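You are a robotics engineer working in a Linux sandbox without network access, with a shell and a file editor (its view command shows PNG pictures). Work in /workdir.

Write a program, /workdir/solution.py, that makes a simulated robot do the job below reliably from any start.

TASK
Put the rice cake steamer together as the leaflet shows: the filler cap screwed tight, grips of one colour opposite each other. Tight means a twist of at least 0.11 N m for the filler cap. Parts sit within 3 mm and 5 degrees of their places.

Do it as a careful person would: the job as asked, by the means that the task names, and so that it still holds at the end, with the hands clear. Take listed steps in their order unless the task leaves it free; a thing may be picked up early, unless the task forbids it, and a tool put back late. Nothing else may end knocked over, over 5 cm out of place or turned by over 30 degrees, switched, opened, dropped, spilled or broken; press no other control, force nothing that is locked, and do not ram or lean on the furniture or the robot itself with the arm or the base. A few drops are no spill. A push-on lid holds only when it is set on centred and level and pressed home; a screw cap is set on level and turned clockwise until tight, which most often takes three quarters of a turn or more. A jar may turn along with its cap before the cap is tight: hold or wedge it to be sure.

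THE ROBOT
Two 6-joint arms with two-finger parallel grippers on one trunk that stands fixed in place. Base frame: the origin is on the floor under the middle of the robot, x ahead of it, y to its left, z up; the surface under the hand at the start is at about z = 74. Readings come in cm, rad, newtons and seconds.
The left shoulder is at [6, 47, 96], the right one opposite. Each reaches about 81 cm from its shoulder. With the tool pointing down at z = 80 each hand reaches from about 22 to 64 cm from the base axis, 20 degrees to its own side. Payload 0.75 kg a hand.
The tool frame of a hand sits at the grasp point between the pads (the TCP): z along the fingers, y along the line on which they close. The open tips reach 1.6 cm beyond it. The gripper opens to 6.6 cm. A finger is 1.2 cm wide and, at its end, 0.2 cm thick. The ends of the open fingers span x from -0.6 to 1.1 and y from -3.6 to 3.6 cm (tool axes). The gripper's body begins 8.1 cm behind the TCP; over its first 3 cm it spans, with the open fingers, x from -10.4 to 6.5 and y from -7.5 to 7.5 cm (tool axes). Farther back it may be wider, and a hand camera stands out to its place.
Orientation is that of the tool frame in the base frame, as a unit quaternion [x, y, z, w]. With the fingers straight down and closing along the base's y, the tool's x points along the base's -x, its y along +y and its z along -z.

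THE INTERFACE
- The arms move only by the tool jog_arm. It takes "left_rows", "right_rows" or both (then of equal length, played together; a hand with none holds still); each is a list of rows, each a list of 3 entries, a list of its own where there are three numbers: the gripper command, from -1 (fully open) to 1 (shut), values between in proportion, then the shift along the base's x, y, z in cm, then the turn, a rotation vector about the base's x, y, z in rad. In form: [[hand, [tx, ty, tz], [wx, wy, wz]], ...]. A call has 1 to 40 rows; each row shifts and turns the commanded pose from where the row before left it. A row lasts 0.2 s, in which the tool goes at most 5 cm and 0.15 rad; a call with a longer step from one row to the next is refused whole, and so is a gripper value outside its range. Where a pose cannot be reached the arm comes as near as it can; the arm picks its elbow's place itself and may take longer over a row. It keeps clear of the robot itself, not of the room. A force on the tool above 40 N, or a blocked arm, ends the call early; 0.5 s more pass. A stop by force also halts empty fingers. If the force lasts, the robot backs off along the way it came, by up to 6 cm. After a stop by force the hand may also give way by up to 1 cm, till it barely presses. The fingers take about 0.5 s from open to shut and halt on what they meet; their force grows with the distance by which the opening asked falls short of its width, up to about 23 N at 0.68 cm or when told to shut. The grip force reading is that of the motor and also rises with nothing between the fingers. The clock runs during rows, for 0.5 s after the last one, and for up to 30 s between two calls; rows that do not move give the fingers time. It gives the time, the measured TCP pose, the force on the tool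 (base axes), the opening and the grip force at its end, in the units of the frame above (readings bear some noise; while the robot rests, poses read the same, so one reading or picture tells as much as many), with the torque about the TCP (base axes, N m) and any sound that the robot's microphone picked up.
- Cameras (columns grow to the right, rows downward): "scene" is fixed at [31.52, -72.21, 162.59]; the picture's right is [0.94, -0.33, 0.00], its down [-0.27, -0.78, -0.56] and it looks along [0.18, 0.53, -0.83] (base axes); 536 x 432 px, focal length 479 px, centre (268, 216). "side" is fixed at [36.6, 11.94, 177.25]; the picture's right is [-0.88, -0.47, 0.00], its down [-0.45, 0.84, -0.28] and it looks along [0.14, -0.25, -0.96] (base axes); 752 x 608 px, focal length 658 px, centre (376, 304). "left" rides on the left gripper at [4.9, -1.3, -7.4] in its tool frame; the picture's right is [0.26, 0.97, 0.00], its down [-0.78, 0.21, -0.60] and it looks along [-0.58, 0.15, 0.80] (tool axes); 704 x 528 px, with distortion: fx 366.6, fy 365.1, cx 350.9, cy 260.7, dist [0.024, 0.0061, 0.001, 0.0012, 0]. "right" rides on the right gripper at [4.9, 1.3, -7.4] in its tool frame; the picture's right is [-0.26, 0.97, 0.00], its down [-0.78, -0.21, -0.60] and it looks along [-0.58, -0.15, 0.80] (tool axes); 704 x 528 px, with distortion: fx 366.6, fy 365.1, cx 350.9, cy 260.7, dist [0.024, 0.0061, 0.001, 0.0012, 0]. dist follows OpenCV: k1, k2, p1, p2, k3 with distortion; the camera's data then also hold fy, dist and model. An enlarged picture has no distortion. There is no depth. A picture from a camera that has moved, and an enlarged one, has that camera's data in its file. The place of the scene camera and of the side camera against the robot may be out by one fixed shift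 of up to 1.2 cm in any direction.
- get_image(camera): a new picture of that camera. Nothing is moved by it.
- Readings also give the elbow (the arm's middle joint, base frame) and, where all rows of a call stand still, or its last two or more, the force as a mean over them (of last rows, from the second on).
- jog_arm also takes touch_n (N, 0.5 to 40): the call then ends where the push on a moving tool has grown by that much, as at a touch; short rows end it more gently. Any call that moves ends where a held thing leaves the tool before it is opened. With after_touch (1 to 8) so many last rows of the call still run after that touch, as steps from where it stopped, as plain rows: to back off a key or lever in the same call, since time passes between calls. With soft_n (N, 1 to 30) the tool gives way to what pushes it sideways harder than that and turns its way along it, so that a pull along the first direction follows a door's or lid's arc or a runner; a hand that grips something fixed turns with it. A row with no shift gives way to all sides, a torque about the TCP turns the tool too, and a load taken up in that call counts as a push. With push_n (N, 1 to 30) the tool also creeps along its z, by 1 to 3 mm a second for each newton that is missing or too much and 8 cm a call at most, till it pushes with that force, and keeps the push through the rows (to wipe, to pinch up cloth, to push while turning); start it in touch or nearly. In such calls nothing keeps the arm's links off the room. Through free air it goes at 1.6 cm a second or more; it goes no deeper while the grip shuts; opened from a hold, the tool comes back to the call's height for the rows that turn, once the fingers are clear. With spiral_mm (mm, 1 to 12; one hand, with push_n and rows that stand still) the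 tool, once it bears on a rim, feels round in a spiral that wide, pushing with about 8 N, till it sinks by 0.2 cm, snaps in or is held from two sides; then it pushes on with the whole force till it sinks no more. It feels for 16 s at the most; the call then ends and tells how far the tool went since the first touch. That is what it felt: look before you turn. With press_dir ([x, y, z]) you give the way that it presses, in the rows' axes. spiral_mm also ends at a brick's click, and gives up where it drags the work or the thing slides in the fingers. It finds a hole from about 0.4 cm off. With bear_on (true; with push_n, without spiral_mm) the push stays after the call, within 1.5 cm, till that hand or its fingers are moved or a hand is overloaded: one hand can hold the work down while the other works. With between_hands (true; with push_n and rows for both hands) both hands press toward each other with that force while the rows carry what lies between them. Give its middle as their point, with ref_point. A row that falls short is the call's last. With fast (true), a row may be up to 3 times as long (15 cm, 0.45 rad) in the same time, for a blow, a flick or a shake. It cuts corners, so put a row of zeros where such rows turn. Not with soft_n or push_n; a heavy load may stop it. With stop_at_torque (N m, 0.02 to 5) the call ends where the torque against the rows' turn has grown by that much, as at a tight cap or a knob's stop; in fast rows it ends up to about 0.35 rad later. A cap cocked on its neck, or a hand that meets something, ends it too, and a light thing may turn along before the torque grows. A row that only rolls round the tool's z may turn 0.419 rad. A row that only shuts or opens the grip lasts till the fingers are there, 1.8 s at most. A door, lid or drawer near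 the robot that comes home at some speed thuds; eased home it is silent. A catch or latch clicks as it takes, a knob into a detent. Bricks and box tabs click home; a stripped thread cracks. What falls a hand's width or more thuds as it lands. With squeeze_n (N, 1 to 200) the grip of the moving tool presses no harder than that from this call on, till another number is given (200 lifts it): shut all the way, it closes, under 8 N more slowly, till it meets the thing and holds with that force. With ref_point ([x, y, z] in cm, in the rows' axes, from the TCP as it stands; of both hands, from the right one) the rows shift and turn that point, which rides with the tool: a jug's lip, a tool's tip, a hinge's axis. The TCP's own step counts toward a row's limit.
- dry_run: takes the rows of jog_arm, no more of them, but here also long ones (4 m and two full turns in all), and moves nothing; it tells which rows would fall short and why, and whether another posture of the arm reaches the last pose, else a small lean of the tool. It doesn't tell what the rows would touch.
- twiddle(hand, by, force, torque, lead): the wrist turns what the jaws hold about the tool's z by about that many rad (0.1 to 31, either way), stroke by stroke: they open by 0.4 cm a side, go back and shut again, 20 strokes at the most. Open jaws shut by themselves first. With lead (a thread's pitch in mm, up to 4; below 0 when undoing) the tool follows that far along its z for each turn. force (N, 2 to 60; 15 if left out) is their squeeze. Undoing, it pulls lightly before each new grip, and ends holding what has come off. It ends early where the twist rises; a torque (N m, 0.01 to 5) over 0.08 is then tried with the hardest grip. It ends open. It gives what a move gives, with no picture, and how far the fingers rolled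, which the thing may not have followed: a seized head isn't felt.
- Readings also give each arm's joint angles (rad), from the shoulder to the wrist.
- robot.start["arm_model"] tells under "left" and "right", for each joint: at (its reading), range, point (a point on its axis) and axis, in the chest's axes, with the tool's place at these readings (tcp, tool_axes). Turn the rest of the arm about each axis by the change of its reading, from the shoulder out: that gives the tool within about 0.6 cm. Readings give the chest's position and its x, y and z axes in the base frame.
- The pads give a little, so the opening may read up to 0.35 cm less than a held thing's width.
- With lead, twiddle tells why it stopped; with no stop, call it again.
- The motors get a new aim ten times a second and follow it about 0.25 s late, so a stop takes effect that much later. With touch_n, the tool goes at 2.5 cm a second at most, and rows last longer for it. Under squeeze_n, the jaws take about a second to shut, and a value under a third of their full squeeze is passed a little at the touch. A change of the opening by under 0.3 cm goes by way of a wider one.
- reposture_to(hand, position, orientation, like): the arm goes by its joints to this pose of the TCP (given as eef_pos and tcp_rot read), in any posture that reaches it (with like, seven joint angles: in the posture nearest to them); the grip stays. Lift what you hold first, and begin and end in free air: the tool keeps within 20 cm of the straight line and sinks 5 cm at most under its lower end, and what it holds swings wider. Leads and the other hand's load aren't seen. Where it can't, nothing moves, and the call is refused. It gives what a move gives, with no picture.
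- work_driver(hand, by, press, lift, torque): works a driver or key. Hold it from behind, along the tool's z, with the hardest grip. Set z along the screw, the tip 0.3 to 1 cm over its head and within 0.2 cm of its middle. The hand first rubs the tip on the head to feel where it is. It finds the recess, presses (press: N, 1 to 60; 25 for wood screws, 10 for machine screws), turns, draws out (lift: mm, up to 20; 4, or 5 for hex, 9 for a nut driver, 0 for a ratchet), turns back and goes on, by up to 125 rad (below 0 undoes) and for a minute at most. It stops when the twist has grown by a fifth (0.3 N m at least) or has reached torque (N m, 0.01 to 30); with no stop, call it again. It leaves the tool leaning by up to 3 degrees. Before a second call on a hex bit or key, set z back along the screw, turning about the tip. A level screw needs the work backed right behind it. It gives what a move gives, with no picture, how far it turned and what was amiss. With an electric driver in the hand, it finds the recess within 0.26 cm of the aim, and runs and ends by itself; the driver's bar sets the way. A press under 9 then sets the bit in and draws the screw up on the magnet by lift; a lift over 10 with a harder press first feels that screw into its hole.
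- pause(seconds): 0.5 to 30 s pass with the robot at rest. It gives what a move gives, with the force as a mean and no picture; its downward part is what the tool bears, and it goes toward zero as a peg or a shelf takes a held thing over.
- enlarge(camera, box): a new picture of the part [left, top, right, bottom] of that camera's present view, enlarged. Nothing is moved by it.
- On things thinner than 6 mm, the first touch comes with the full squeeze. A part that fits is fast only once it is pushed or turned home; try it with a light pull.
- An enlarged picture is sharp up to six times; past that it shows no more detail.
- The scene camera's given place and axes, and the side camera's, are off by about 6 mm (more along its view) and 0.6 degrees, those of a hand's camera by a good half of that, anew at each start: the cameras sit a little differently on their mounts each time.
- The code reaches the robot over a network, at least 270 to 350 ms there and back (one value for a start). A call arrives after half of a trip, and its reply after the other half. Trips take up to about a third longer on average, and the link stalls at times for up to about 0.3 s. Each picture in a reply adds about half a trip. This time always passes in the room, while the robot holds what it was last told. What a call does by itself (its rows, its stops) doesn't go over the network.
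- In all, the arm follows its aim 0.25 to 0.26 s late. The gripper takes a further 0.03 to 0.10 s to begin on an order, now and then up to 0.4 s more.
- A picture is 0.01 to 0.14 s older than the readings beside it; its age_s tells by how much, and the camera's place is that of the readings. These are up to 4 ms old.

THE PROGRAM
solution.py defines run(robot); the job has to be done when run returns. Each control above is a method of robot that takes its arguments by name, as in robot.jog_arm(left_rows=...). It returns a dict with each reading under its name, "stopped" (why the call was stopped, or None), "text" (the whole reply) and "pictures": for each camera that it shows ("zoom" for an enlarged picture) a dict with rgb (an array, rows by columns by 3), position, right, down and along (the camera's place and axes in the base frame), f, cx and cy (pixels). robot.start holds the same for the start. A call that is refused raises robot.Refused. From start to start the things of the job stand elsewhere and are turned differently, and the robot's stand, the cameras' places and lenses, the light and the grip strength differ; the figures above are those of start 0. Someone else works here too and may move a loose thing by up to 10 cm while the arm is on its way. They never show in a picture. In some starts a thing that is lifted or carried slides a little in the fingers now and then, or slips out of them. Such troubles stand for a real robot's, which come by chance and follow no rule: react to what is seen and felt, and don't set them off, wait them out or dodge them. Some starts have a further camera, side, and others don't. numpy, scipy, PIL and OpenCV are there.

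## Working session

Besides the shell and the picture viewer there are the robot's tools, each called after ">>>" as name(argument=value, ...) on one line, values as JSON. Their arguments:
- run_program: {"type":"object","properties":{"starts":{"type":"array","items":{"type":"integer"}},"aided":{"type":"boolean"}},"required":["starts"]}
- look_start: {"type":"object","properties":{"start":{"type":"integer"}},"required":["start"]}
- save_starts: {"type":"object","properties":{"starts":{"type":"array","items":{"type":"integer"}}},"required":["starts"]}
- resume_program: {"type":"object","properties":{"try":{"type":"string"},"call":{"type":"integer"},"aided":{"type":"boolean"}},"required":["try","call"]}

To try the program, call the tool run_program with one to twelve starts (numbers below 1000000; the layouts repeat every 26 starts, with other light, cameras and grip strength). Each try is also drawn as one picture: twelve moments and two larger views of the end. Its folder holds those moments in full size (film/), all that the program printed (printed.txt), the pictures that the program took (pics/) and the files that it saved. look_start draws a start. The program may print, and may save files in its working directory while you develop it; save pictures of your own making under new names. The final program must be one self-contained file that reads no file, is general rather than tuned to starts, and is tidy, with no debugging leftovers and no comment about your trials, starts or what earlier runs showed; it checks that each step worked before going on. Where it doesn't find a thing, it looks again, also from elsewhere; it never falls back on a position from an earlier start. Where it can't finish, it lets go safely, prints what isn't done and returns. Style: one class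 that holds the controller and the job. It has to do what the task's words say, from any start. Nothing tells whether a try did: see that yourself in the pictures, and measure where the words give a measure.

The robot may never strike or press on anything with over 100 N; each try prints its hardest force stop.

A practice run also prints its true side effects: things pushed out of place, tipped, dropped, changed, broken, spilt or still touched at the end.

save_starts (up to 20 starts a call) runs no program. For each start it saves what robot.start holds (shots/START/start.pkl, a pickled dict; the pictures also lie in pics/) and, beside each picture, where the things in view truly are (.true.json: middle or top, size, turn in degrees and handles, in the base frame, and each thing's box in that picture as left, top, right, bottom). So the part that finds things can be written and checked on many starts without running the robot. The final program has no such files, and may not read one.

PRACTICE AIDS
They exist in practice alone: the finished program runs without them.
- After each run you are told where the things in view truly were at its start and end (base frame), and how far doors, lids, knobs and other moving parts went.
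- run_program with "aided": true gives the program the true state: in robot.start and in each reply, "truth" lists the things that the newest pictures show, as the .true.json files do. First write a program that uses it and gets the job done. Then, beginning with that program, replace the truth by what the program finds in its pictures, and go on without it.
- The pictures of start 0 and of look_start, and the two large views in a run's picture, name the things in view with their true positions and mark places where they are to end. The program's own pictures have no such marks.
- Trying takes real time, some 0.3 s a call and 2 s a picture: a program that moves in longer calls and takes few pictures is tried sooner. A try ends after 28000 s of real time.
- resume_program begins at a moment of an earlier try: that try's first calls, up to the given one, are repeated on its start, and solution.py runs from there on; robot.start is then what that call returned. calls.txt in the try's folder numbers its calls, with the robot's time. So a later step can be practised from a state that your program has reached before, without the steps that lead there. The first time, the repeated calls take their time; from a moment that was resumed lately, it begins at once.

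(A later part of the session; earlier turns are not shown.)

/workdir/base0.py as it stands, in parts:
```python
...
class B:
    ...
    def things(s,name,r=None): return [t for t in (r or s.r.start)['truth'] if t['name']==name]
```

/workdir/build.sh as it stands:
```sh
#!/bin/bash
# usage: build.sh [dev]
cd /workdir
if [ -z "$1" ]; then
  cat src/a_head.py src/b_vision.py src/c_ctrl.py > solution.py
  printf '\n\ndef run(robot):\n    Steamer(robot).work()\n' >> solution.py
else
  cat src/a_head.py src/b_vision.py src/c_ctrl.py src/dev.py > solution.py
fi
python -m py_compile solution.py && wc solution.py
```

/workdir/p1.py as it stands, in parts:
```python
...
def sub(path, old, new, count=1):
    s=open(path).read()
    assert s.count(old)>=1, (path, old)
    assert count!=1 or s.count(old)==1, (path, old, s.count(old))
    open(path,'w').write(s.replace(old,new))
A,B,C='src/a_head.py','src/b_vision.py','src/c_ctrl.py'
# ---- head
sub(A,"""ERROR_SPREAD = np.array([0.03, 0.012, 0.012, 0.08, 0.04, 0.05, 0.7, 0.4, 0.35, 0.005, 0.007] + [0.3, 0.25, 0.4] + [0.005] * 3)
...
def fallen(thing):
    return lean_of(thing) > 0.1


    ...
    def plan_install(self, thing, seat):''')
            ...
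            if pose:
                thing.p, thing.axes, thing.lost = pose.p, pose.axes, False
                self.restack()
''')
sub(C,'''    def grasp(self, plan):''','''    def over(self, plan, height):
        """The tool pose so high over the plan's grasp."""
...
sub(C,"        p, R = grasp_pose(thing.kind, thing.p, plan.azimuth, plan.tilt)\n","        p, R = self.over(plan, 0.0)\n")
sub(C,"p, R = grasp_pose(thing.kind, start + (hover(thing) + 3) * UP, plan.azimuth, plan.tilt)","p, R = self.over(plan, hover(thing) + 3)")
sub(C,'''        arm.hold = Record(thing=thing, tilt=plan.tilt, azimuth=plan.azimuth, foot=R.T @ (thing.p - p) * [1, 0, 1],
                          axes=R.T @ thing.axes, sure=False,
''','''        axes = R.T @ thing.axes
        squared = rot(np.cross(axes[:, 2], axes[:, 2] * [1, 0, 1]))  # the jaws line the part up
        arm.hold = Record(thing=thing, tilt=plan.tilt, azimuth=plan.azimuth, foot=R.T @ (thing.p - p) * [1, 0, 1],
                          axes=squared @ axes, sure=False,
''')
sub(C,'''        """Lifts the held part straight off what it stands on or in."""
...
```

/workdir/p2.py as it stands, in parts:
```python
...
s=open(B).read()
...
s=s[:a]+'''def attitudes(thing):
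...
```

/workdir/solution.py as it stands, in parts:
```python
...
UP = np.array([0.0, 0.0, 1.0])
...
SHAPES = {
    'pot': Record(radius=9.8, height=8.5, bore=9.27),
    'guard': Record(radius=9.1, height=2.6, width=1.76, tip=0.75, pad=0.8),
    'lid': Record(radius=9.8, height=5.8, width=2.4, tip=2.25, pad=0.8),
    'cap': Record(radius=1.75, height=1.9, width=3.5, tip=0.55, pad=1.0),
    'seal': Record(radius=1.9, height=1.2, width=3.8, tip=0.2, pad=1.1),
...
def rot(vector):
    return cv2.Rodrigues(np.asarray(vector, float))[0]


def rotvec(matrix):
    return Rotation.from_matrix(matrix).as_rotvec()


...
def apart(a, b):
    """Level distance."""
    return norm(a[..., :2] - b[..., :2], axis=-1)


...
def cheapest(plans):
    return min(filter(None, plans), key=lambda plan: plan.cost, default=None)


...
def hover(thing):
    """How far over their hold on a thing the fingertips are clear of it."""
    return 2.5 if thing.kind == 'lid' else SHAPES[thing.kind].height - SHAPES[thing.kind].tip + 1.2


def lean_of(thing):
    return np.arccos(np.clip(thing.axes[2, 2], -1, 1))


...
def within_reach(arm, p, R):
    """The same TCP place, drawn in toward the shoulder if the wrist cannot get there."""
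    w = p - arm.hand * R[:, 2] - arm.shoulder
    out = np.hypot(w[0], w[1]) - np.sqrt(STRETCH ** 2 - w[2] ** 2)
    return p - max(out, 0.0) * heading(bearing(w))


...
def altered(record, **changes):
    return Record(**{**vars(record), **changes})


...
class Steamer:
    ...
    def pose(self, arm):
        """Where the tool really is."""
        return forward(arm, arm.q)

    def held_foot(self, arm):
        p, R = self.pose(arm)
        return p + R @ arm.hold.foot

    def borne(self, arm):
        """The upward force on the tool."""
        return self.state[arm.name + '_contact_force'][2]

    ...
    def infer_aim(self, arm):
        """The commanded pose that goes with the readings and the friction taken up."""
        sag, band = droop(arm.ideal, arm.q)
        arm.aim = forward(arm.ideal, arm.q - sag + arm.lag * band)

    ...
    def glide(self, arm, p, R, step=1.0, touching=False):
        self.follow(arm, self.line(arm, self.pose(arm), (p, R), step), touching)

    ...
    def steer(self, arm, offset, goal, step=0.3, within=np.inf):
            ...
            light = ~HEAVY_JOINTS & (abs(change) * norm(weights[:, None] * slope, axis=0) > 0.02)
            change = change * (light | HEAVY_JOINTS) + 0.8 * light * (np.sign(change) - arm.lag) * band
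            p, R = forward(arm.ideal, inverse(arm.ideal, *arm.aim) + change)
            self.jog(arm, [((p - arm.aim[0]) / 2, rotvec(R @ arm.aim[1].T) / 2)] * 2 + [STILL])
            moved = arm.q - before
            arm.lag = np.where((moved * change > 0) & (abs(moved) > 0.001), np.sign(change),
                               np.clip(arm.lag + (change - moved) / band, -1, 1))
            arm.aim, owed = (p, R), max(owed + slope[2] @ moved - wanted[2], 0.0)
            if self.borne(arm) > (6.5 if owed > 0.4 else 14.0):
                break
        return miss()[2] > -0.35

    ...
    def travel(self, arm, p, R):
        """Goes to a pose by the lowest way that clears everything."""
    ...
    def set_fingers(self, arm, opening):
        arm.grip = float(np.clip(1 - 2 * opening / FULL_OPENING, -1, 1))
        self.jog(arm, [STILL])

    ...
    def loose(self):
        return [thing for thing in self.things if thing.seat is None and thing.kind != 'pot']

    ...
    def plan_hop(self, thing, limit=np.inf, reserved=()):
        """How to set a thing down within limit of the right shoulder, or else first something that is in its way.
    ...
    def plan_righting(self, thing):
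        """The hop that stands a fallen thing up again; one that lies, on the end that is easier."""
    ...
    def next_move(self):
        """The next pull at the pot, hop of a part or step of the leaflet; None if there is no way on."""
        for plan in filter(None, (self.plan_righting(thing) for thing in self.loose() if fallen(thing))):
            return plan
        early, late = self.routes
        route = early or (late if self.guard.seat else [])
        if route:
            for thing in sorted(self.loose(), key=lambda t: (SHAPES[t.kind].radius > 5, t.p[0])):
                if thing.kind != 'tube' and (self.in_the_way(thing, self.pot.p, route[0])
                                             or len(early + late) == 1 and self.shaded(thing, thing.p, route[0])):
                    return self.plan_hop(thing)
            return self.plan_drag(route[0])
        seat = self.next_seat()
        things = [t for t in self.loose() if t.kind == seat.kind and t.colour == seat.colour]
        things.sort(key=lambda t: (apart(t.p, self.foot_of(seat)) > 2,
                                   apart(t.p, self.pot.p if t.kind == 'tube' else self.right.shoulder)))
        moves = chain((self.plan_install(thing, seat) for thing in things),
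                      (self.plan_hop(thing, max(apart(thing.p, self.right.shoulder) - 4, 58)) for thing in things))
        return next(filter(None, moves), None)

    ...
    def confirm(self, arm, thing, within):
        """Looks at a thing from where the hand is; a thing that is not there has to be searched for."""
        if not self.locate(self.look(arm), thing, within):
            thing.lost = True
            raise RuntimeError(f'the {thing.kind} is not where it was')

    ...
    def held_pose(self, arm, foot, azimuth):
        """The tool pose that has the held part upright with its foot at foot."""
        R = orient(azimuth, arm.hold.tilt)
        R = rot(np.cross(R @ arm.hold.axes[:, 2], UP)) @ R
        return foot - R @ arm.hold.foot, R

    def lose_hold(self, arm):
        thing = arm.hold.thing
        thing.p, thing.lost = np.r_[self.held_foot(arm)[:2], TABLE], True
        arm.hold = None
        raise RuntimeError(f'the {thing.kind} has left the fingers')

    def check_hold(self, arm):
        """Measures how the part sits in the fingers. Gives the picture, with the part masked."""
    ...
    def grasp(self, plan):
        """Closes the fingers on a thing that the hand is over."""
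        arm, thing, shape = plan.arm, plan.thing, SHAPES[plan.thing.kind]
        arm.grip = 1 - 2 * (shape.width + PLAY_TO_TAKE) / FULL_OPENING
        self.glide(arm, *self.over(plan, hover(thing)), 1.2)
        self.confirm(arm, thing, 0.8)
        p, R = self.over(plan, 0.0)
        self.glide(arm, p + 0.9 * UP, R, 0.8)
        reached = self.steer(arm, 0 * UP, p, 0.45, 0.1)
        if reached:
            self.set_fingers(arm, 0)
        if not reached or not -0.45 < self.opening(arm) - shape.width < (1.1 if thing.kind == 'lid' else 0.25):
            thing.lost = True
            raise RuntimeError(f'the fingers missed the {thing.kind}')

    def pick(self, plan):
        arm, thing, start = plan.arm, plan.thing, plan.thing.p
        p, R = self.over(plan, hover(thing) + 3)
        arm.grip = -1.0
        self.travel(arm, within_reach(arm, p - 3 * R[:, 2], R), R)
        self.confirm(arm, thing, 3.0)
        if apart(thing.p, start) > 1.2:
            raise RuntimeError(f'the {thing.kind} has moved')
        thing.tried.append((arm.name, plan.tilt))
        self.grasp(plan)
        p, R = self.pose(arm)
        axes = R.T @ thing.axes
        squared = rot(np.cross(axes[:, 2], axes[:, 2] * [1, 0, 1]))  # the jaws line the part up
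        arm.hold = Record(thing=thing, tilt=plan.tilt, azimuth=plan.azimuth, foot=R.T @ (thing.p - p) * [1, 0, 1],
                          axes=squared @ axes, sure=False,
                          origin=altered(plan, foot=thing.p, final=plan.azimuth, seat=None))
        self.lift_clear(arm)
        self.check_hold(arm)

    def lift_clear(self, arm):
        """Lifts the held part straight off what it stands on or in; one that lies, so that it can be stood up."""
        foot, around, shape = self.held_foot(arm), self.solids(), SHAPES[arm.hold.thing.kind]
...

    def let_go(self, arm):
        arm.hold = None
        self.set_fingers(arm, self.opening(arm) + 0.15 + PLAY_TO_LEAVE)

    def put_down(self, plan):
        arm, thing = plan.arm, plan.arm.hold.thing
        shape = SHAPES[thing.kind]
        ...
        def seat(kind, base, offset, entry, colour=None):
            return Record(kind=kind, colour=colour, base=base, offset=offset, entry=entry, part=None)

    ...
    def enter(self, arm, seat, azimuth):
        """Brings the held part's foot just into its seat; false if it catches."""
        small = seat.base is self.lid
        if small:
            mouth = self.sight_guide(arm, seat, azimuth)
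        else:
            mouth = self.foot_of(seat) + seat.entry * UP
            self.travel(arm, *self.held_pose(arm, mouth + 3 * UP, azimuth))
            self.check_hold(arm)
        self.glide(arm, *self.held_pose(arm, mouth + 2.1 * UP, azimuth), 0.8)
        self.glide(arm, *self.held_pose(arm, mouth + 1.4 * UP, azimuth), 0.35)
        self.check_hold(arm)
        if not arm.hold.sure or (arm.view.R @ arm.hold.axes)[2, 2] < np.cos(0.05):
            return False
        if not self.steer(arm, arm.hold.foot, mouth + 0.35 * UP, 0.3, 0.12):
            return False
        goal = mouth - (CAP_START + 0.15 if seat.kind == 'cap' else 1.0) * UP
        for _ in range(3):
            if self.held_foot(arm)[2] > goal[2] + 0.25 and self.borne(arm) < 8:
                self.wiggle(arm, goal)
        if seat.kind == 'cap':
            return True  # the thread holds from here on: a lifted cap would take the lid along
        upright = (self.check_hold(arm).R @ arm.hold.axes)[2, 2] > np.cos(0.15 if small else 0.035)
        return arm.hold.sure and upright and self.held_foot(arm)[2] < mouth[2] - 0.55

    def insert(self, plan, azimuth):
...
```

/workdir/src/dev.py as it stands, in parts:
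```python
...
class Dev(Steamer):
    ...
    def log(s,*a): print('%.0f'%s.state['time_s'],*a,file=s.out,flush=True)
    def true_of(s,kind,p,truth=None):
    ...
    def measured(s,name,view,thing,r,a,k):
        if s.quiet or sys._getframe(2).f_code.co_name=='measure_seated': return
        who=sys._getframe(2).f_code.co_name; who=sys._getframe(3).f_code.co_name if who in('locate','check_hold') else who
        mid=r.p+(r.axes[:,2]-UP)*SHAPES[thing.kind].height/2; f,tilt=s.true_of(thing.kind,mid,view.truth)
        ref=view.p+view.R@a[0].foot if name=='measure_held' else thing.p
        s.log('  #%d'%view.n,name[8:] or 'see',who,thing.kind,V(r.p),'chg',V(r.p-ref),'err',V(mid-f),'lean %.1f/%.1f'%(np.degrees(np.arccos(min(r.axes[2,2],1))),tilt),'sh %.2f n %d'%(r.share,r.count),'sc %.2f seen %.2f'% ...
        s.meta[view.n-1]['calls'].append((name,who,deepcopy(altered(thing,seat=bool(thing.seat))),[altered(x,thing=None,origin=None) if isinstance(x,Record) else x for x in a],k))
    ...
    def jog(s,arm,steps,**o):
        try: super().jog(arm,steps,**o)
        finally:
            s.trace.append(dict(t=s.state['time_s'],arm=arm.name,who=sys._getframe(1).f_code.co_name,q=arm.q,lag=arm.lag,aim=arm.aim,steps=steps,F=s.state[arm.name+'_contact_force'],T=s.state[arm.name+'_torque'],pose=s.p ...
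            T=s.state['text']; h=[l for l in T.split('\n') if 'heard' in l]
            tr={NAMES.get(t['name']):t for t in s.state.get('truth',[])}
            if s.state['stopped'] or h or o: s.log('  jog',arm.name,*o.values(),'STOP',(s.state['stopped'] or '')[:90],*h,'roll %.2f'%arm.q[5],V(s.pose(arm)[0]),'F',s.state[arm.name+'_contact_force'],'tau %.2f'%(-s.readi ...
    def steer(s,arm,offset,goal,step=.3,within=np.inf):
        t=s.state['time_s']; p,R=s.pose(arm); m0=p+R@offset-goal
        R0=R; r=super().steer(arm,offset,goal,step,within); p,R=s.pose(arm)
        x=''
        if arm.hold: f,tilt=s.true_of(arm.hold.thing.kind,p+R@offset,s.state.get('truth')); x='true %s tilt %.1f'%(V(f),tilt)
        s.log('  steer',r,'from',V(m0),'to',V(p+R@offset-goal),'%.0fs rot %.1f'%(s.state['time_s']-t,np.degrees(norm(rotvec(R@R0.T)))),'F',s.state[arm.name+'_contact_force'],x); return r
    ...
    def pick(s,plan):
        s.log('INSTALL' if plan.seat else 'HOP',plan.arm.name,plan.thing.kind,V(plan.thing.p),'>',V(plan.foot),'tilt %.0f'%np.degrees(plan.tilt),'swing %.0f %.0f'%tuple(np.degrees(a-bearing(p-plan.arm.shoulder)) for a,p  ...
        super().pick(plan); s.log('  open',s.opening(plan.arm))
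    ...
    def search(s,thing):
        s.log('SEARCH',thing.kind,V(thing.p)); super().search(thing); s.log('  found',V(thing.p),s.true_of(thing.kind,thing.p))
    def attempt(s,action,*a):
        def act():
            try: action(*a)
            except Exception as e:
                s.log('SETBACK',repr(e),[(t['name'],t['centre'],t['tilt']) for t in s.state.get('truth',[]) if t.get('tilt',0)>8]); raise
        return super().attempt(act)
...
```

```bash
cd /workdir && python - <<'E'
import re,glob,numpy as np
V=[];S=[]
for f in glob.glob('runs/018_*/log.txt')+glob.glob('runs/020_*/log.txt'):
    L=open(f).read().split('\n')
    for a,b in zip(L,L[1:]):
        m=re.search(r'steer (\w+) from \((\S+) (\S+) (\S+)\) to \((\S+) (\S+) (\S+)\).* F \[(\S+), (\S+), (\S+)\]',b)
        if not m: continue
        x=list(map(float,m.groups()[1:]))
        if 'held enter' in a: V.append((np.hypot(x[0],x[1]),np.hypot(x[3],x[4]),x[5],f[5:17],b[:5]))
        if 'held put_down' in a or 'ENTER' in a: S.append((x[8],x[5],a.split()[-2] if 'ENTER' in a else 'put '+a.split()[4]))
A=np.array([v[:3] for v in V]); print(len(A),np.percentile(A,[1,50,90,99,100],axis=0).round(2)); print(sorted(V)[-5:])
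for k in sorted({s[2] for s in S}):
    F=np.array([s[:2] for s in S if s[2]==k]); print(k,len(F),np.percentile(F[:,0],[10,50,90,100]).round(1),np.percentile(F[:,1],[10,50,90,100]).round(2))
E
grep -c "ENTER.*False" runs/018_*/log.txt runs/020_*/log.txt | grep -v ":0"; grep -h "ENTER.*False" runs/018_*/log.txt runs/020_*/log.txt | awk '{print $3}' | sort | uniq -c
```

```text
328 [[ 0.01  0.01 -0.5 ]
 [ 0.12  0.06 -0.05]
 [ 0.23  0.11  0.05]
 [ 0.34  0.18  0.08]
 [ 0.41  0.26  0.08]]
[(np.float64(0.3195309061734091), np.float64(0.01), -0.26, '020_start205', '1209 '), (np.float64(0.3436568055487917), np.float64(0.05830951894845301), -0.14, '018_start109', '1158 '), (np.float64(0.3807886552931954), np.float64(0.05385164807134504), 0.05, '018_start111', '535  '), (np.float64(0.388329756778952), np.float64(0.022360679774997897), -0.08, '020_start200', '1530 '), (np.float64(0.4052159917870962), np.float64(0.05), -0.23, '020_start204', '1136 ')]
grip 83 [ 1.6  2.8  3.9 18.9] [-0.15 -0.02  0.05  1.  ]
guard 23 [2.  2.9 4.6 5.5] [-0.02  0.02  0.06  0.08]
lid 23 [ 0.1  3.7  9.6 14.1] [-0.07  0.02  0.08  0.15]
put cap 7 [ 7.1 12.  15.  15.5] [0.08 0.13 0.24 0.25]
put grip 87 [ 2.4  5.9  9.3 12.9] [-0.    0.07  0.13  0.18]
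put guard 8 [3.6 6.4 9.5 9.9] [-0.04  0.08  0.18  0.19]
put lid 24 [ 1.1  6.2  7.6 14.2] [0.03 0.07 0.2  0.25]
put seal 50 [ 7.1 11.5 16.3 21.1] [0.15 0.24 0.34 0.5 ]
seal 87 [ 9.  12.2 15.3 19.9] [0.14 0.22 0.33 0.48]
tube 84 [ 3.   7.9 14.3 15.6] [0.   0.06 0.14 0.31]
runs/018_start109/log.txt:2
runs/020_start200/log.txt:1
runs/020_start203/log.txt:1
runs/020_start206/log.txt:1
      1 guard
      1 seal
      3 tube
```

```bash
cd /workdir && python - <<'E'
import re,glob,numpy as np
np.set_printoptions(precision=2,suppress=True)
D={}
for f in glob.glob('runs/018_*/log.txt')+glob.glob('runs/020_*/log.txt'):
    for l in open(f):
        m=re.search(r'held (\w+) (\w+) \(.*?\) chg \((.*?)\) err \((.*?)\) lean (\S+)/(\S+) sh (\S+)',l)
        if m: D.setdefault((m[2],m[1]),[]).append([*map(float,m[3].split()),*map(float,m[4].split()),float(m[7])])
for k in sorted(D):
    A=np.array(D[k]); print(k,len(A),'chg z',np.nanpercentile(A[:,2],[5,50,95]),'err z',np.nanpercentile(A[:,5],[5,50,95]),'share',np.percentile(A[:,6],[0,2,10,50]))
E
grep -B6 "ENTER.*False" runs/020_*/log.txt | cut -c10-200
```

```text
('cap', 'enter') 23 chg z [0.   0.02 0.04] err z [-0.01  0.09  0.21] share [0.62 0.63 0.67 0.77]
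('cap', 'pick') 31 chg z [0.01 0.1  0.18] err z [0.03 0.07 0.17] share [0.74 0.74 0.74 0.79]
('cap', 'put_down') 9 chg z [-0.02  0.    0.13] err z [-0.2  0.1  0.2] share [0.72 0.72 0.72 0.79]
('cap', 'sight_guide') 25 chg z [-0.01  0.01  0.04] err z [0.   0.08 0.23] share [0.74 0.74 0.75 0.79]
('grip', 'enter') 166 chg z [-0.02 -0.    0.01] err z [-0.1   0.    0.13] share [0.69 0.73 0.76 0.85]
('grip', 'pick') 170 chg z [-0.13  0.01  0.11] err z [-0.15  0.01  0.11] share [0.68 0.69 0.75 0.85]
('grip', 'put_down') 87 chg z [-0.03  0.    0.05] err z [-0.1   0.    0.11] share [0.69 0.74 0.76 0.86]
('grip', 'sight_guide') 113 chg z [-0.04  0.    0.02] err z [-0.09  0.04  0.16] share [0.69 0.73 0.75 0.83]
('guard', 'enter') 72 chg z [0.   0.   0.01] err z [-0.05  0.03  0.13] share [0.9  0.9  0.91 0.95]
('guard', 'pick') 33 chg z [-0.03  0.03  0.12] err z [-0.05  0.04  0.13] share [0.59 0.77 0.89 0.93]
('guard', 'put_down') 8 chg z [-0.02 -0.01  0.01] err z [-0.01  0.08  0.16] share [0.65 0.69 0.83 0.94]
('lid', 'enter') 69 chg z [-0.03  0.    0.01] err z [-0.03  0.07  0.19] share [0.51 0.55 0.73 0.84]
('lid', 'pick') 47 chg z [-0.06  0.03  0.15] err z [-0.05  0.05  0.17] share [0.27 0.36 0.56 0.74]
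('lid', 'put_down') 24 chg z [-0.07  0.    0.04] err z [-0.02  0.04  0.17] share [0.47 0.53 0.62 0.76]
('seal', 'enter') 176 chg z [-0.01  0.01  0.07] err z [0.06 0.18 0.3 ] share [0.5  0.57 0.64 0.82]
('seal', 'pick') 137 chg z [0.07 0.16 0.29] err z [0.02 0.14 0.23] share [0.75 0.82 0.96 1.  ]
('seal', 'put_down') 50 chg z [0.01 0.03 0.05] err z [0.09 0.18 0.28] share [0.82 0.83 0.98 1.  ]
('seal', 'sight_guide') 89 chg z [-0.01  0.02  0.05] err z [0.05 0.15 0.26] share [0.71 0.76 0.82 0.95]
('tube', 'enter') 174 chg z [-0.02 -0.    0.03] err z [-0.06  0.04  0.18] share [0.49 0.57 0.65 0.72]
('tube', 'pick') 84 chg z [-0.04  0.04  0.12] err z [-0.07  0.04  0.12] share [0.52 0.63 0.69 0.78]
('tube', 'sight_guide') 88 chg z [-0.02  0.02  0.07] err z [-0.05  0.04  0.16] share [0.54 0.56 0.66 0.77]
start200/log.txt-892   #105 held sight_guide seal (56.95 -31.87 89.61) chg (-0.03 -0.02 0.03) err (-0.05 -0.07 0.21) lean 0.3/1.0 sh 1.00 n 48 
start200/log.txt-892   #105 see sight_guide nozzle (56.35 -33.19 82.83) chg (0.03 0.04 0.00) err (0.05 0.12 0.00) lean 0.0/0.0 sh 0.74 n 17 sc 1.00 seen 1.00
start200/log.txt-896   #106 held enter seal (56.39 -33.20 88.69) chg (-0.03 -0.02 0.03) err (-0.01 -0.10 0.19) lean 0.3/1.0 sh 0.98 n 46 
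start200/log.txt-902   steer True from (0.04 -0.01 1.04) to (-0.01 0.04 -0.09) 6s rot 0.6 F [0.8, -1.5, 1.8] true (56.40 -33.00 87.40) tilt 1.0
start200/log.txt-915   wiggle from (-0.01 0.04 1.26) to (0.24 0.28 1.13) F [1.5, -0.2, 16.5] true (56.60 -32.80 87.30) 2
start200/log.txt-915   #107 held enter seal (56.62 -32.88 87.43) chg (0.00 -0.02 -0.00) err (0.03 -0.06 0.13) lean 1.9/2.0 sh 1.00 n 44 
start200/log.txt:915   ENTER seal False

start203/log.txt-371   open 1.68
start203/log.txt-382   #55 held enter guard (63.43 -50.19 85.73) chg (0.00 0.00 -0.00) err (0.02 -0.09 0.13) lean 0.5/1.0 sh 0.95 n 277 
start203/log.txt-385   #56 held enter guard (63.56 -50.21 84.10) chg (-0.00 0.00 0.00) err (-0.05 -0.11 0.10) lean 0.3/0.0 sh 0.96 n 279 
start203/log.txt-394   steer True from (0.30 0.07 1.25) to (0.05 -0.11 -0.09) 9s rot 0.4 F [-2.6, -0.4, 1.9] true (63.30 -50.30 82.70) tilt 1.0
start203/log.txt-408   wiggle from (0.05 -0.11 1.26) to (0.19 0.06 0.18) F [2.7, -0.2, 2.3] true (63.50 -50.10 81.50) 2
start203/log.txt-408   #57 held enter guard (63.52 -50.19 81.60) chg (0.03 0.01 0.00) err (0.07 -0.09 0.10) lean 2.2/2.0 sh 0.92 n 260 
start203/log.txt:408   ENTER guard False

start206/log.txt-1034   #124 see sight_guide nozzle (56.76 -30.98 82.83) chg (-0.09 0.00 0.00) err (-0.11 0.01 0.00) lean 0.0/0.0 sh 1.00 n 23 sc 0.98 seen 1.00
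start206/log.txt-1038   #125 held enter tube (56.82 -30.86 88.79) chg (-0.01 0.01 -0.00) err (-0.17 0.00 -0.01) lean 0.3/0.0 sh 0.74 n 110 
start206/log.txt-1052   steer True from (0.06 0.12 1.14) to (0.06 0.02 -0.24) 13s rot 0.7 F [6.1, 1.5, -0.8] true (56.90 -31.00 87.40) tilt 1.0
start206/log.txt-1063   wiggle from (0.06 0.02 1.11) to (0.47 0.34 1.03) F [9.2, 2.6, 3.7] true (57.20 -30.70 87.30) 2
start206/log.txt-1074   wiggle from (0.47 0.34 1.03) to (0.30 0.25 0.97) F [2.3, 1.8, 8.0] true (56.90 -30.80 87.40) 3
start206/log.txt-1074   #126 held enter tube (57.02 -30.55 87.37) chg (-0.01 0.17 0.09) err (-0.21 0.00 -0.05) lean 3.9/4.0 sh 0.75 n 111 
start206/log.txt:1074   ENTER tube False
```

```bash
cd /workdir && python - <<'E'
exec(open('p1.py').read().split('# ---- head')[0])
sub(C,"if self.borne(arm) > (6.5 if owed > 0.4 else 14.0):","if self.borne(arm) > np.interp(owed, (0.1, 0.4), (14.0, 6.5)):")
sub(C,'''    def let_go(self, arm):
        arm.hold = None
''','''    def let_go(self, arm):
        """Eases the push on the held part, so that the hand does not drop, and opens the fingers."""
        (p, R), arm.hold = arm.aim, None
        self.infer_aim(arm)
        self.jog(arm, [(arm.aim[0] - p, rotvec(arm.aim[1] @ R.T))])
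''')
sub(C,'''        moves = chain((self.plan_install(thing, seat) for thing in things),
                      (self.plan_hop(thing, max(apart(thing.p, self.right.shoulder) - 4, 58)) for thing in things))
''','''        moves = chain((self.plan_install(thing, seat) for thing in things if len(thing.tried) < 3),
                      (self.plan_hop(thing, max(apart(thing.p, self.right.shoulder) - 4, 58)) for thing in things),
                      (self.plan_install(thing, seat) for thing in things if thing.tried))
''')
sub(C,'''        p, R = self.over(plan, hover(thing) + 3)
        arm.grip = -1.0
        self.travel(arm, within_reach(arm, p - 3 * R[:, 2], R), R)
        self.confirm(arm, thing, 3.0)
        if apart(thing.p, start) > 1.2:
            raise RuntimeError(f'the {thing.kind} has moved')
        thing.tried.append((arm.name, plan.tilt))
''','''        thing.tried.append((arm.name, plan.tilt))
        p, R = self.over(plan, hover(thing) + 3)
        arm.grip = -1.0
        self.travel(arm, within_reach(arm, p - 3 * R[:, 2], R), R)
        self.confirm(arm, thing, 3.0)
        if apart(thing.p, start) > 1.2:
            thing.tried.pop()
            raise RuntimeError(f'the {thing.kind} has moved')
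''')
sub(C,'''                thing.p, thing.axes, thing.lost = pose.p, pose.axes, False
''','''                thing.tried = thing.tried if apart(pose.p, thing.p) < 3 else []
                thing.p, thing.axes, thing.lost = pose.p, pose.axes, False
''')
sub(C,"reached = self.steer(arm, 0 * UP, p, 0.45, 0.1)","reached = self.steer(arm, 0 * UP, p, 0.45, 0.18)")
sub(C,'''        self.check_hold(arm)
        if not arm.hold.sure or (arm.view.R @ arm.hold.axes)[2, 2] < np.cos(0.05):
            return False
''','''        if self.held_lean(arm) > 0.05 or apart(self.held_foot(arm), mouth) > 0.8:
            return False
''')
sub(C,'''        upright = (self.check_hold(arm).R @ arm.hold.axes)[2, 2] > np.cos(0.15 if small else 0.035)
        return arm.hold.sure and upright and self.held_foot(arm)[2] < mouth[2] - 0.55
''','''        lean = self.held_lean(arm)
        return lean < 0.15 and mouth[2] - self.held_foot(arm)[2] > max(SHAPES[seat.kind].radius * lean + 0.25, 0.55)
''')
sub(C,'''    def over(self, plan, height):''','''    def held_lean(self, arm):
        """How far the held part is seen to lean; endless if it is not seen well."""
        view = self.check_hold(arm)
        return lean_of(altered(arm.hold, axes=view.R @ arm.hold.axes)) if arm.hold.sure else np.inf

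    def over(self, plan, height):''')
sub(C,'''        small = seat.base is self.lid
        if small:
''','''        if seat.base is self.lid:
''')
sub('src/dev.py',"who=sys._getframe(3).f_code.co_name if who in('locate','check_hold') else who","who=sys._getframe(3).f_code.co_name if who in('locate','check_hold') else who; who='enter' if who=='held_lean' else who")
sub('src/dev.py',"        if s.quiet or sys","        if s.quiet or (sys._getframe(2).f_code.co_name=='recognise' and r.share<.45) or sys")
E
cat > e5.py <<'E'

def EXPERIMENT(s):
    s.attempt(s.advance); s.routes=[],[]
    rng=np.random.default_rng(int(abs(s.things[0].p[0])*1000))
    for kind in ('grip','tube','seal','cap','grip',('lid','guard')[rng.integers(2)]):
        plan=cheapest(p for p in (s.plan_hop(t) for t in s.loose() if t.kind==kind and not fallen(t)) if p and p.thing.kind==kind)
        if not plan: s.log('XX no plan',kind); continue
        def act():
            s.pick(plan); arm=plan.arm; small=SHAPES[kind].radius<5
            foot=plan.foot+rng.uniform(3,7)*UP
            if not small:
                w=plan.foot-s.pot.p; foot=s.pot.p+w/norm(w)*rng.uniform(6,15)+11*UP
            p,R=s.held_pose(arm,foot,plan.final); s.travel(arm,within_reach(arm,p,R),R)
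            if small: s.glide(arm,s.pose(arm)[0],rot(-rng.uniform(.3,.6)*R[:,1])@R)
            s.log('XX DROP',kind,V(s.held_foot(arm))); s.set_fingers(arm,6.6); s.lose_hold(arm)
        s.attempt(act)
        for arm in s.arms: s.attempt(s.free_hand,arm)
        try:
            for _ in range(8):
                if not any(t.lost or fallen(t) for t in s.things): break
                if not any(t.lost for t in s.things) and not any(s.plan_righting(t) for t in s.loose() if fallen(t)): s.log('XX NO RIGHTING'); break
                if not s.attempt(s.advance):
                    for arm in s.arms: s.attempt(s.free_hand,arm)
        except LookupError as e: s.log('XX',e)
        t=plan.thing; s.log('XX RESULT',kind,V(t.p),'lost',t.lost,'lean %.0f'%np.degrees(lean_of(t)),s.true_of(kind,t.p))
        s.things=[t for t in s.things if not t.lost and not fallen(t) or SHAPES[t.kind].radius>5]
        if any(t.lost for t in s.things): break
E
./build.sh dev; cat e5.py >> solution.py; python -m py_compile solution.py
```

```text
  1886  12292 100325 solution.py
```

>>> run_program(starts=[300,301,302,303,304,305,306,307], aided=true)

```text
start 300: the program ran to its end; ended at 441 s after 210 calls; force stops 0; side effects: none; picture: runs/021_start300/film.png
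truly, at the start (base frame, cm): steamer pot middle [64.8, -23.6, 78.2], turned 67.0 degrees; splash guard middle [76.0, -51.6, 75.3], turned 166.0 degrees; steamer lid middle [62.7, 5.5, 76.9], turned -86.0 degrees; rubber seal middle [40.9, 22.6, 74.6], turned 37.0 degrees; bamboo tube middle [46.0, -37.5, 81.2], turned -90.0 degrees; woven grip middle [42.8, 1.2, 76.7], turned 107.0 degrees; rubber seal middle [47.6, -20.3, 74.6], turned -23.0 degrees; bamboo tube middle [46.0, -43.5, 81.2], turned -90.0 degrees; woven grip middle [44.7, 14.0, 76.7], turned -82.0 degrees; rubber seal middle [39.1, -42.0, 74.6], turned 72.0 degrees; bamboo tube middle [46.0, -49.5, 81.2], turned -90.0 degrees; woven grip middle [42.2, 28.8, 76.7], turned 85.0 degrees; rubber seal middle [42.1, -28.1, 74.6], turned 96.0 degrees; bamboo tube middle [46.0, -55.5, 81.2], turned -90.0 degrees; woven grip middle [54.1, 29.7, 76.7], turned 86.0 degrees; filler cap middle [45.6, -8.1, 74.9], turned 152.0 degrees
truly, at the end (base frame, cm): steamer pot middle [64.8, -23.6, 78.2], turned 67.0 degrees; splash guard middle [76.0, -51.6, 75.3], turned 166.0 degrees; steamer lid middle [49.7, -8.0, 76.9], turned -106.0 degrees; rubber seal middle [40.9, 22.6, 74.6], turned 37.0 degrees; bamboo tube middle [53.0, -39.7, 76.1], turned -105.0 degrees; woven grip middle [49.4, -32.4, 75.9], turned -68.0 degrees; rubber seal middle [47.6, -20.3, 74.6], turned -23.0 degrees; bamboo tube middle [46.0, -43.5, 81.2], turned -90.0 degrees; woven grip middle [44.7, 14.0, 76.7], turned -82.0 degrees; rubber seal middle [39.1, -42.0, 74.6], turned 72.0 degrees; bamboo tube middle [46.0, -49.5, 81.2], turned -90.0 degrees; woven grip middle [42.2, 28.8, 76.7], turned 85.0 degrees; rubber seal middle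 [45.2, -19.7, 75.4], turned 136.0 degrees; bamboo tube middle [46.0, -55.5, 81.2], turned -90.0 degrees; woven grip middle [54.1, 29.7, 76.7], turned 86.0 degrees; filler cap middle [42.7, -21.1, 75.8], turned 111.0 degrees
Setback: the grip has left the fingers
Setback: the tube has left the fingers
Setback: the seal has left the fingers
Setback: the seal is not where it was
Setback: the cap has left the fingers
Setback: the grip has left the fingers
Setback: the lid has left the fingers

start 301: the program ran to its end; ended at 508 s after 237 calls; force stops 0; side effects: none; picture: runs/021_start301/film.png
truly, at the start (base frame, cm): steamer pot middle [59.8, 3.1, 78.2], turned -87.0 degrees; splash guard middle [67.4, -40.7, 75.3], turned -1.0 degrees; steamer lid middle [67.2, 34.1, 76.9], turned -1.0 degrees; rubber seal middle [37.9, 0.9, 74.6], turned -116.0 degrees; bamboo tube middle [39.2, -22.9, 81.2], turned -98.0 degrees; woven grip middle [45.9, 37.5, 76.7], turned -130.0 degrees; rubber seal middle [37.4, 9.1, 74.6], turned -2.0 degrees; bamboo tube middle [38.3, -28.9, 81.2], turned -98.0 degrees; woven grip middle [50.9, 25.7, 76.7], turned 48.0 degrees; rubber seal middle [50.3, -24.9, 74.6], turned 166.0 degrees; bamboo tube middle [37.4, -34.8, 81.2], turned -98.0 degrees; woven grip middle [51.7, 47.5, 76.7], turned -139.0 degrees; rubber seal middle [46.3, -12.2, 74.6], turned -119.0 degrees; bamboo tube middle [36.5, -40.7, 81.2], turned -98.0 degrees; woven grip middle [42.3, 30.3, 76.7], turned 1.0 degrees; filler cap middle [39.1, -6.4, 74.9], turned -26.0 degrees
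truly, at the end (base frame, cm): steamer pot middle [59.8, 3.1, 78.2], turned -87.0 degrees; splash guard middle [67.4, -40.7, 75.3], turned -1.0 degrees; steamer lid middle [67.2, 34.1, 76.9], turned -1.0 degrees; rubber seal middle [37.9, 0.9, 74.6], turned -116.0 degrees; bamboo tube middle [39.2, -22.9, 81.2], turned -98.0 degrees; woven grip middle [45.9, 37.5, 76.7], turned -130.0 degrees; rubber seal middle [37.4, 9.1, 74.6], turned -2.0 degrees; bamboo tube middle [63.5, -64.6, 75.4], turned -52.0 degrees; woven grip middle [53.1, -17.5, 76.7], turned 179.0 degrees; rubber seal middle [45.6, -30.6, 74.6], turned 155.0 degrees; bamboo tube middle [36.3, -34.7, 81.3], turned -99.0 degrees; woven grip middle [51.7, 47.5, 76.7], turned -139.0 degrees; rubber seal middle [46.3, -12.2, 74.6], turned -119.0 degrees; bamboo tube middle [36.5, -40.8, 81.2], turned -99.0 degrees; woven grip middle [42.3, 30.3, 76.7], turned 1.0 degrees; filler cap middle [58.1, -14.6, 74.9], turned -72.0 degrees
Setback: the grip has left the fingers
Setback: the tube has left the fingers
Setback: the seal is not where it was
Setback: the cap has left the fingers
Setback: the grip has left the fingers

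start 302: the program ran to its end; ended at 655 s after 299 calls; force stops 0; side effects: none; picture: runs/021_start302/film.png
truly, at the start (base frame, cm): steamer pot middle [65.0, 17.5, 78.2], turned -89.0 degrees; splash guard middle [65.2, -6.6, 75.3], turned 159.0 degrees; steamer lid middle [69.0, 44.6, 76.9], turned -82.0 degrees; rubber seal middle [47.7, 28.0, 74.6], turned 157.0 degrees; bamboo tube middle [44.7, -7.1, 81.2], turned -92.0 degrees; woven grip middle [49.7, 37.5, 76.7], turned 109.0 degrees; rubber seal middle [44.5, 19.4, 74.6], turned -19.0 degrees; bamboo tube middle [44.4, -13.0, 81.2], turned -92.0 degrees; woven grip middle [45.7, 60.5, 76.7], turned -139.0 degrees; rubber seal middle [42.1, 35.9, 74.6], turned 125.0 degrees; bamboo tube middle [44.2, -19.0, 81.2], turned -92.0 degrees; woven grip middle [50.9, 17.4, 76.7], turned -157.0 degrees; rubber seal middle [43.9, 4.3, 74.6], turned -70.0 degrees; bamboo tube middle [44.0, -25.0, 81.2], turned -92.0 degrees; woven grip middle [48.6, 49.8, 76.7], turned -8.0 degrees; filler cap middle [55.3, -27.5, 74.9], turned 168.0 degrees
truly, at the end (base frame, cm): steamer pot middle [65.0, 17.5, 78.2], turned -89.0 degrees; splash guard middle [56.5, -9.2, 75.9], turned 74.0 degrees; steamer lid middle [69.0, 44.6, 76.9], turned -82.0 degrees; rubber seal middle [47.7, 28.0, 74.6], turned 157.0 degrees; bamboo tube middle [43.5, -7.2, 81.3], turned -96.0 degrees; woven grip middle [40.3, 1.0, 76.7], turned 62.0 degrees; rubber seal middle [44.5, 19.4, 74.6], turned -19.0 degrees; bamboo tube middle [43.4, -13.3, 81.3], turned -92.0 degrees; woven grip middle [45.7, 60.5, 76.7], turned -139.0 degrees; rubber seal middle [42.1, 35.9, 74.6], turned 125.0 degrees; bamboo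 tube middle [44.2, -19.0, 81.2], turned -92.0 degrees; woven grip middle [40.1, -3.7, 77.2], turned 178.0 degrees; rubber seal middle [59.0, -35.1, 74.6], turned -111.0 degrees; bamboo tube middle [43.9, -25.1, 81.2], turned -95.0 degrees; woven grip middle [48.6, 49.8, 76.7], turned -8.0 degrees; filler cap middle [52.3, -31.4, 74.9], turned 166.0 degrees
Setback: the grip has left the fingers
Setback: the tube is not where it was
Setback: the tube is not where it was
Setback: the seal has left the fingers
Setback: the cap has left the fingers
Setback: the grip has left the fingers
Setback: the guard has left the fingers

start 303: the program ran to its end; ended at 422 s after 207 calls; force stops 0; side effects: none; picture: runs/021_start303/film.png
truly, at the start (base frame, cm): steamer pot middle [62.3, 5.7, 78.2], turned 6.0 degrees; splash guard middle [68.6, -38.8, 75.3], turned 105.0 degrees; steamer lid middle [63.7, 40.4, 76.9], turned -3.0 degrees; rubber seal middle [35.3, 14.2, 74.6], turned 161.0 degrees; bamboo tube middle [37.7, -15.6, 81.2], turned -89.0 degrees; woven grip middle [46.2, 57.7, 76.7], turned 65.0 degrees; rubber seal middle [43.2, 3.2, 74.6], turned -74.0 degrees; bamboo tube middle [37.9, -21.6, 81.2], turned -89.0 degrees; woven grip middle [52.5, 22.1, 76.7], turned -94.0 degrees; rubber seal middle [35.4, 29.7, 74.6], turned 26.0 degrees; bamboo tube middle [38.0, -27.6, 81.2], turned -89.0 degrees; woven grip middle [48.9, 42.0, 76.7], turned 150.0 degrees; rubber seal middle [39.6, -7.9, 74.6], turned 160.0 degrees; bamboo tube middle [38.1, -33.6, 81.2], turned -89.0 degrees; woven grip middle [70.5, 23.6, 76.7], turned -127.0 degrees; filler cap middle [41.3, 22.3, 74.9], turned -81.0 degrees
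truly, at the end (base frame, cm): steamer pot middle [62.3, 5.7, 78.2], turned 6.0 degrees; splash guard middle [68.6, -38.8, 75.3], turned 105.0 degrees; steamer lid middle [63.7, 40.4, 76.9], turned -3.0 degrees; rubber seal middle [35.3, 14.2, 74.6], turned 161.0 degrees; bamboo tube middle [45.0, -21.3, 76.0], turned -64.0 degrees; woven grip middle [46.2, 57.7, 76.7], turned 65.0 degrees; rubber seal middle [43.2, 3.2, 74.6], turned -74.0 degrees; bamboo tube middle [37.9, -21.6, 81.2], turned -89.0 degrees; woven grip middle [48.2, -34.0, 76.7], turned -179.0 degrees; rubber seal middle [35.4, 29.7, 74.6], turned 26.0 degrees; bamboo tube middle [38.0, -27.6, 81.2], turned -89.0 degrees; woven grip middle [48.9, 42.0, 76.7], turned 150.0 degrees; rubber seal middle [47.4, -13.5, 74.6], turned -63.0 degrees; bamboo tube middle [38.1, -33.6, 81.2], turned -89.0 degrees; woven grip middle [70.5, 23.6, 76.7], turned -127.0 degrees; filler cap middle [39.9, 0.7, 74.9], turned -128.0 degrees
Setback: the grip has left the fingers
Setback: the tube has left the fingers
Setback: the seal has left the fingers
Setback: the cap has left the fingers
Setback: the grip has left the fingers

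start 304: the program ran to its end; ended at 398 s after 181 calls; force stops 0; side effects: none; picture: runs/021_start304/film.png
truly, at the start (base frame, cm): steamer pot middle [59.9, 19.8, 78.2], turned -92.0 degrees; splash guard middle [68.8, -15.7, 75.3], turned -114.0 degrees; steamer lid middle [55.4, 41.3, 76.9], turned -179.0 degrees; rubber seal middle [34.3, 23.3, 74.6], turned -54.0 degrees; bamboo tube middle [41.5, -2.9, 81.2], turned -82.0 degrees; woven grip middle [70.2, 38.7, 76.7], turned 87.0 degrees; rubber seal middle [45.3, 20.8, 74.6], turned -64.0 degrees; bamboo tube middle [42.4, -8.9, 81.2], turned -82.0 degrees; woven grip middle [37.1, 56.1, 76.7], turned -57.0 degrees; rubber seal middle [37.8, 14.8, 74.6], turned 11.0 degrees; bamboo tube middle [43.3, -14.8, 81.2], turned -82.0 degrees; woven grip middle [49.4, 57.5, 76.7], turned -88.0 degrees; rubber seal middle [42.0, 4.6, 74.6], turned -86.0 degrees; bamboo tube middle [44.1, -20.7, 81.2], turned -82.0 degrees; woven grip middle [34.8, 67.1, 76.7], turned 0.0 degrees; filler cap middle [33.5, -18.8, 74.9], turned 133.0 degrees
truly, at the end (base frame, cm): steamer pot middle [59.9, 19.8, 78.2], turned -92.0 degrees; splash guard middle [68.8, -15.7, 75.3], turned -114.0 degrees; steamer lid middle [55.4, 41.3, 76.9], turned -179.0 degrees; rubber seal middle [34.3, 23.3, 74.6], turned -54.0 degrees; bamboo tube middle [41.5, -2.9, 81.2], turned -82.0 degrees; woven grip middle [35.7, -15.3, 76.7], turned 30.0 degrees; rubber seal middle [45.3, 20.8, 74.6], turned -64.0 degrees; bamboo tube middle [42.4, -8.9, 81.2], turned -82.0 degrees; woven grip middle [37.1, 56.1, 76.7], turned -57.0 degrees; rubber seal middle [34.8, 1.9, 74.6], turned -24.0 degrees; bamboo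 tube middle [43.3, -14.8, 81.2], turned -82.0 degrees; woven grip middle [49.4, 57.5, 76.7], turned -88.0 degrees; rubber seal middle [42.0, 4.6, 74.6], turned -86.0 degrees; bamboo tube middle [49.6, -27.3, 75.4], turned -66.0 degrees; woven grip middle [34.8, 67.1, 76.7], turned 0.0 degrees; filler cap middle [37.7, -32.2, 74.9], turned 125.0 degrees
Setback: the grip has left the fingers
Setback: the tube has left the fingers
Setback: the seal has left the fingers
Setback: the cap has left the fingers
Setback: the grip has left the fingers

start 305: the program ran to its end; ended at 505 s after 233 calls; force stops 0; side effects: bumbong tube0 on the floor; picture: runs/021_start305/film.png
truly, at the start (base frame, cm): steamer pot middle [65.5, -14.8, 78.2], turned -17.0 degrees; splash guard middle [61.2, -42.8, 75.3], turned -93.0 degrees; steamer lid middle [66.0, 11.4, 76.9], turned -73.0 degrees; rubber seal middle [43.0, 9.2, 74.6], turned 60.0 degrees; bamboo tube middle [43.9, -34.6, 81.2], turned -90.0 degrees; woven grip middle [42.1, -7.1, 76.7], turned -15.0 degrees; rubber seal middle [49.4, -6.0, 74.6], turned 164.0 degrees; bamboo tube middle [43.9, -40.6, 81.2], turned -90.0 degrees; woven grip middle [60.5, 34.2, 76.7], turned -46.0 degrees; rubber seal middle [46.6, 2.3, 74.6], turned 165.0 degrees; bamboo tube middle [43.8, -46.6, 81.2], turned -90.0 degrees; woven grip middle [47.2, 16.0, 76.7], turned 27.0 degrees; rubber seal middle [42.3, -16.4, 74.6], turned 49.0 degrees; bamboo tube middle [43.8, -52.6, 81.2], turned -90.0 degrees; woven grip middle [42.0, 22.3, 76.7], turned 89.0 degrees; filler cap middle [47.9, -23.6, 74.9], turned 30.0 degrees
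truly, at the end (base frame, cm): steamer pot middle [65.5, -14.8, 78.2], turned -17.0 degrees; splash guard middle [60.5, -41.9, 75.3], turned -149.0 degrees; steamer lid middle [66.0, 11.4, 76.9], turned -73.0 degrees; rubber seal middle [43.0, 9.2, 74.6], turned 60.0 degrees; bamboo tube middle [-18.0, -30.6, 1.4], turned 95.0 degrees; woven grip middle [52.0, -22.2, 75.9], turned 128.0 degrees; rubber seal middle [49.4, -6.0, 74.6], turned 164.0 degrees; bamboo tube middle [43.9, -40.6, 81.2], turned -90.0 degrees; woven grip middle [60.5, 34.2, 76.7], turned -46.0 degrees; rubber seal middle [46.6, 2.3, 74.6], turned 165.0 degrees; bamboo tube middle [43.8, -46.6, 81.2], turned -90.0 degrees; woven grip middle [41.5, -9.2, 76.7], turned 6.0 degrees; rubber seal middle [40.7, -20.2, 74.6], turned 46.0 degrees; bamboo tube middle [43.8, -52.6, 81.2], turned -90.0 degrees; woven grip middle [42.0, 22.3, 76.7], turned 89.0 degrees; filler cap middle [48.3, -24.7, 74.9], turned 29.0 degrees
Setback: the grip has left the fingers
Setback: the tube has left the fingers
Setback: the tube is not where it was
Setback: the seal has left the fingers
Setback: the fingers missed the cap
Setback: the grip has left the fingers
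Setback: the guard has left the fingers

start 306: the program ran to its end; ended at 439 s after 207 calls; force stops 0; side effects: none; picture: runs/021_start306/film.png
truly, at the start (base frame, cm): steamer pot middle [62.0, -14.6, 78.2], turned -178.0 degrees; splash guard middle [59.3, -49.5, 75.3], turned -178.0 degrees; steamer lid middle [70.2, 16.0, 76.9], turned -176.0 degrees; rubber seal middle [39.5, 11.9, 74.6], turned -20.0 degrees; bamboo tube middle [37.4, -40.9, 81.2], turned -86.0 degrees; woven grip middle [43.6, 26.7, 76.7], turned 51.0 degrees; rubber seal middle [46.9, -13.6, 74.6], turned 66.0 degrees; bamboo tube middle [37.8, -46.9, 81.2], turned -86.0 degrees; woven grip middle [47.5, 0.9, 76.7], turned 153.0 degrees; rubber seal middle [48.4, -29.3, 74.6], turned 175.0 degrees; bamboo tube middle [38.2, -52.9, 81.2], turned -86.0 degrees; woven grip middle [39.8, 19.2, 76.7], turned 162.0 degrees; rubber seal middle [46.1, -22.0, 74.6], turned -101.0 degrees; bamboo tube middle [38.7, -58.9, 81.2], turned -86.0 degrees; woven grip middle [48.5, 36.5, 76.7], turned 154.0 degrees; filler cap middle [66.1, -33.0, 74.9], turned -116.0 degrees
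truly, at the end (base frame, cm): steamer pot middle [62.0, -14.6, 78.2], turned -178.0 degrees; splash guard middle [59.3, -49.5, 75.3], turned -178.0 degrees; steamer lid middle [37.6, -2.7, 76.9], turned 139.0 degrees; rubber seal middle [39.5, 11.9, 74.6], turned -20.0 degrees; bamboo tube middle [37.4, -40.9, 81.2], turned -86.0 degrees; woven grip middle [43.6, 26.7, 76.7], turned 51.0 degrees; rubber seal middle [46.9, -13.6, 74.6], turned 66.0 degrees; bamboo tube middle [37.8, -46.9, 81.2], turned -86.0 degrees; woven grip middle [48.6, -37.5, 76.7], turned 103.0 degrees; rubber seal middle [45.1, -29.2, 74.6], turned 177.0 degrees; bamboo tube middle [38.2, -52.9, 81.2], turned -86.0 degrees; woven grip middle [39.8, 19.2, 76.7], turned 162.0 degrees; rubber seal middle [46.1, -22.0, 74.6], turned -101.0 degrees; bamboo tube middle [45.7, -59.4, 76.1], turned -99.0 degrees; woven grip middle [48.5, 36.5, 76.7], turned 154.0 degrees; filler cap middle [54.0, -34.6, 74.9], turned -104.0 degrees
Setback: the grip has left the fingers
Setback: the tube has left the fingers
Setback: the seal has left the fingers
Setback: the cap has left the fingers
Setback: the grip has left the fingers
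Setback: the left arm was stopped: stopped in row 6 (left hand): the arm was blocked; the commanded pose is now the measured one

start 307: the program ran to its end; ended at 689 s after 308 calls; force stops 0; side effects: none; picture: runs/021_start307/film.png
truly, at the start (base frame, cm): steamer pot middle [59.9, 5.6, 78.2], turned -89.0 degrees; splash guard middle [68.9, -20.3, 75.3], turned -8.0 degrees; steamer lid middle [65.2, 40.4, 76.9], turned -105.0 degrees; rubber seal middle [54.7, 22.2, 74.6], turned -109.0 degrees; bamboo tube middle [49.9, -14.6, 81.2], turned -99.0 degrees; woven grip middle [75.2, 22.4, 76.7], turned -117.0 degrees; rubber seal middle [39.3, -21.8, 74.6], turned -18.0 degrees; bamboo tube middle [48.9, -20.5, 81.2], turned -99.0 degrees; woven grip middle [39.2, 54.2, 76.7], turned 35.0 degrees; rubber seal middle [45.1, 29.5, 74.6], turned 49.0 degrees; bamboo tube middle [48.0, -26.4, 81.2], turned -99.0 degrees; woven grip middle [46.0, 47.0, 76.7], turned 27.0 degrees; rubber seal middle [45.6, 4.5, 74.6], turned 158.0 degrees; bamboo tube middle [47.1, -32.4, 81.2], turned -99.0 degrees; woven grip middle [45.9, 37.0, 76.7], turned -92.0 degrees; filler cap middle [46.4, -4.1, 74.9], turned 80.0 degrees
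truly, at the end (base frame, cm): steamer pot middle [59.9, 5.6, 78.2], turned -89.0 degrees; splash guard middle [50.8, -49.5, 76.9], turned -39.0 degrees; steamer lid middle [65.2, 40.4, 76.9], turned -105.0 degrees; rubber seal middle [54.7, 22.2, 74.6], turned -109.0 degrees; bamboo tube middle [49.5, -15.6, 81.3], turned -96.0 degrees; woven grip middle [75.2, 22.4, 76.7], turned -117.0 degrees; rubber seal middle [37.7, -14.8, 74.6], turned 171.0 degrees; bamboo tube middle [48.9, -20.5, 81.2], turned -99.0 degrees; woven grip middle [39.2, 54.2, 76.7], turned 35.0 degrees; rubber seal middle [45.1, 29.5, 74.6], turned 49.0 degrees; bamboo tube middle [48.0, -26.4, 81.2], turned -99.0 degrees; woven grip middle [48.3, 0.3, 75.9], turned 64.0 degrees; rubber seal middle [45.6, 4.5, 74.6], turned 158.0 degrees; bamboo tube middle [52.0, -41.7, 75.4], turned -70.0 degrees; woven grip middle [44.3, -12.7, 75.8], turned 14.0 degrees; filler cap middle [44.6, -17.3, 74.9], turned -171.0 degrees
Setback: the grip has left the fingers
Setback: the grip is not where it was
Setback: the tube has left the fingers
Setback: the seal has left the fingers
Setback: the cap has left the fingers
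Setback: the grip has left the fingers
Setback: the guard has left the fingers
```

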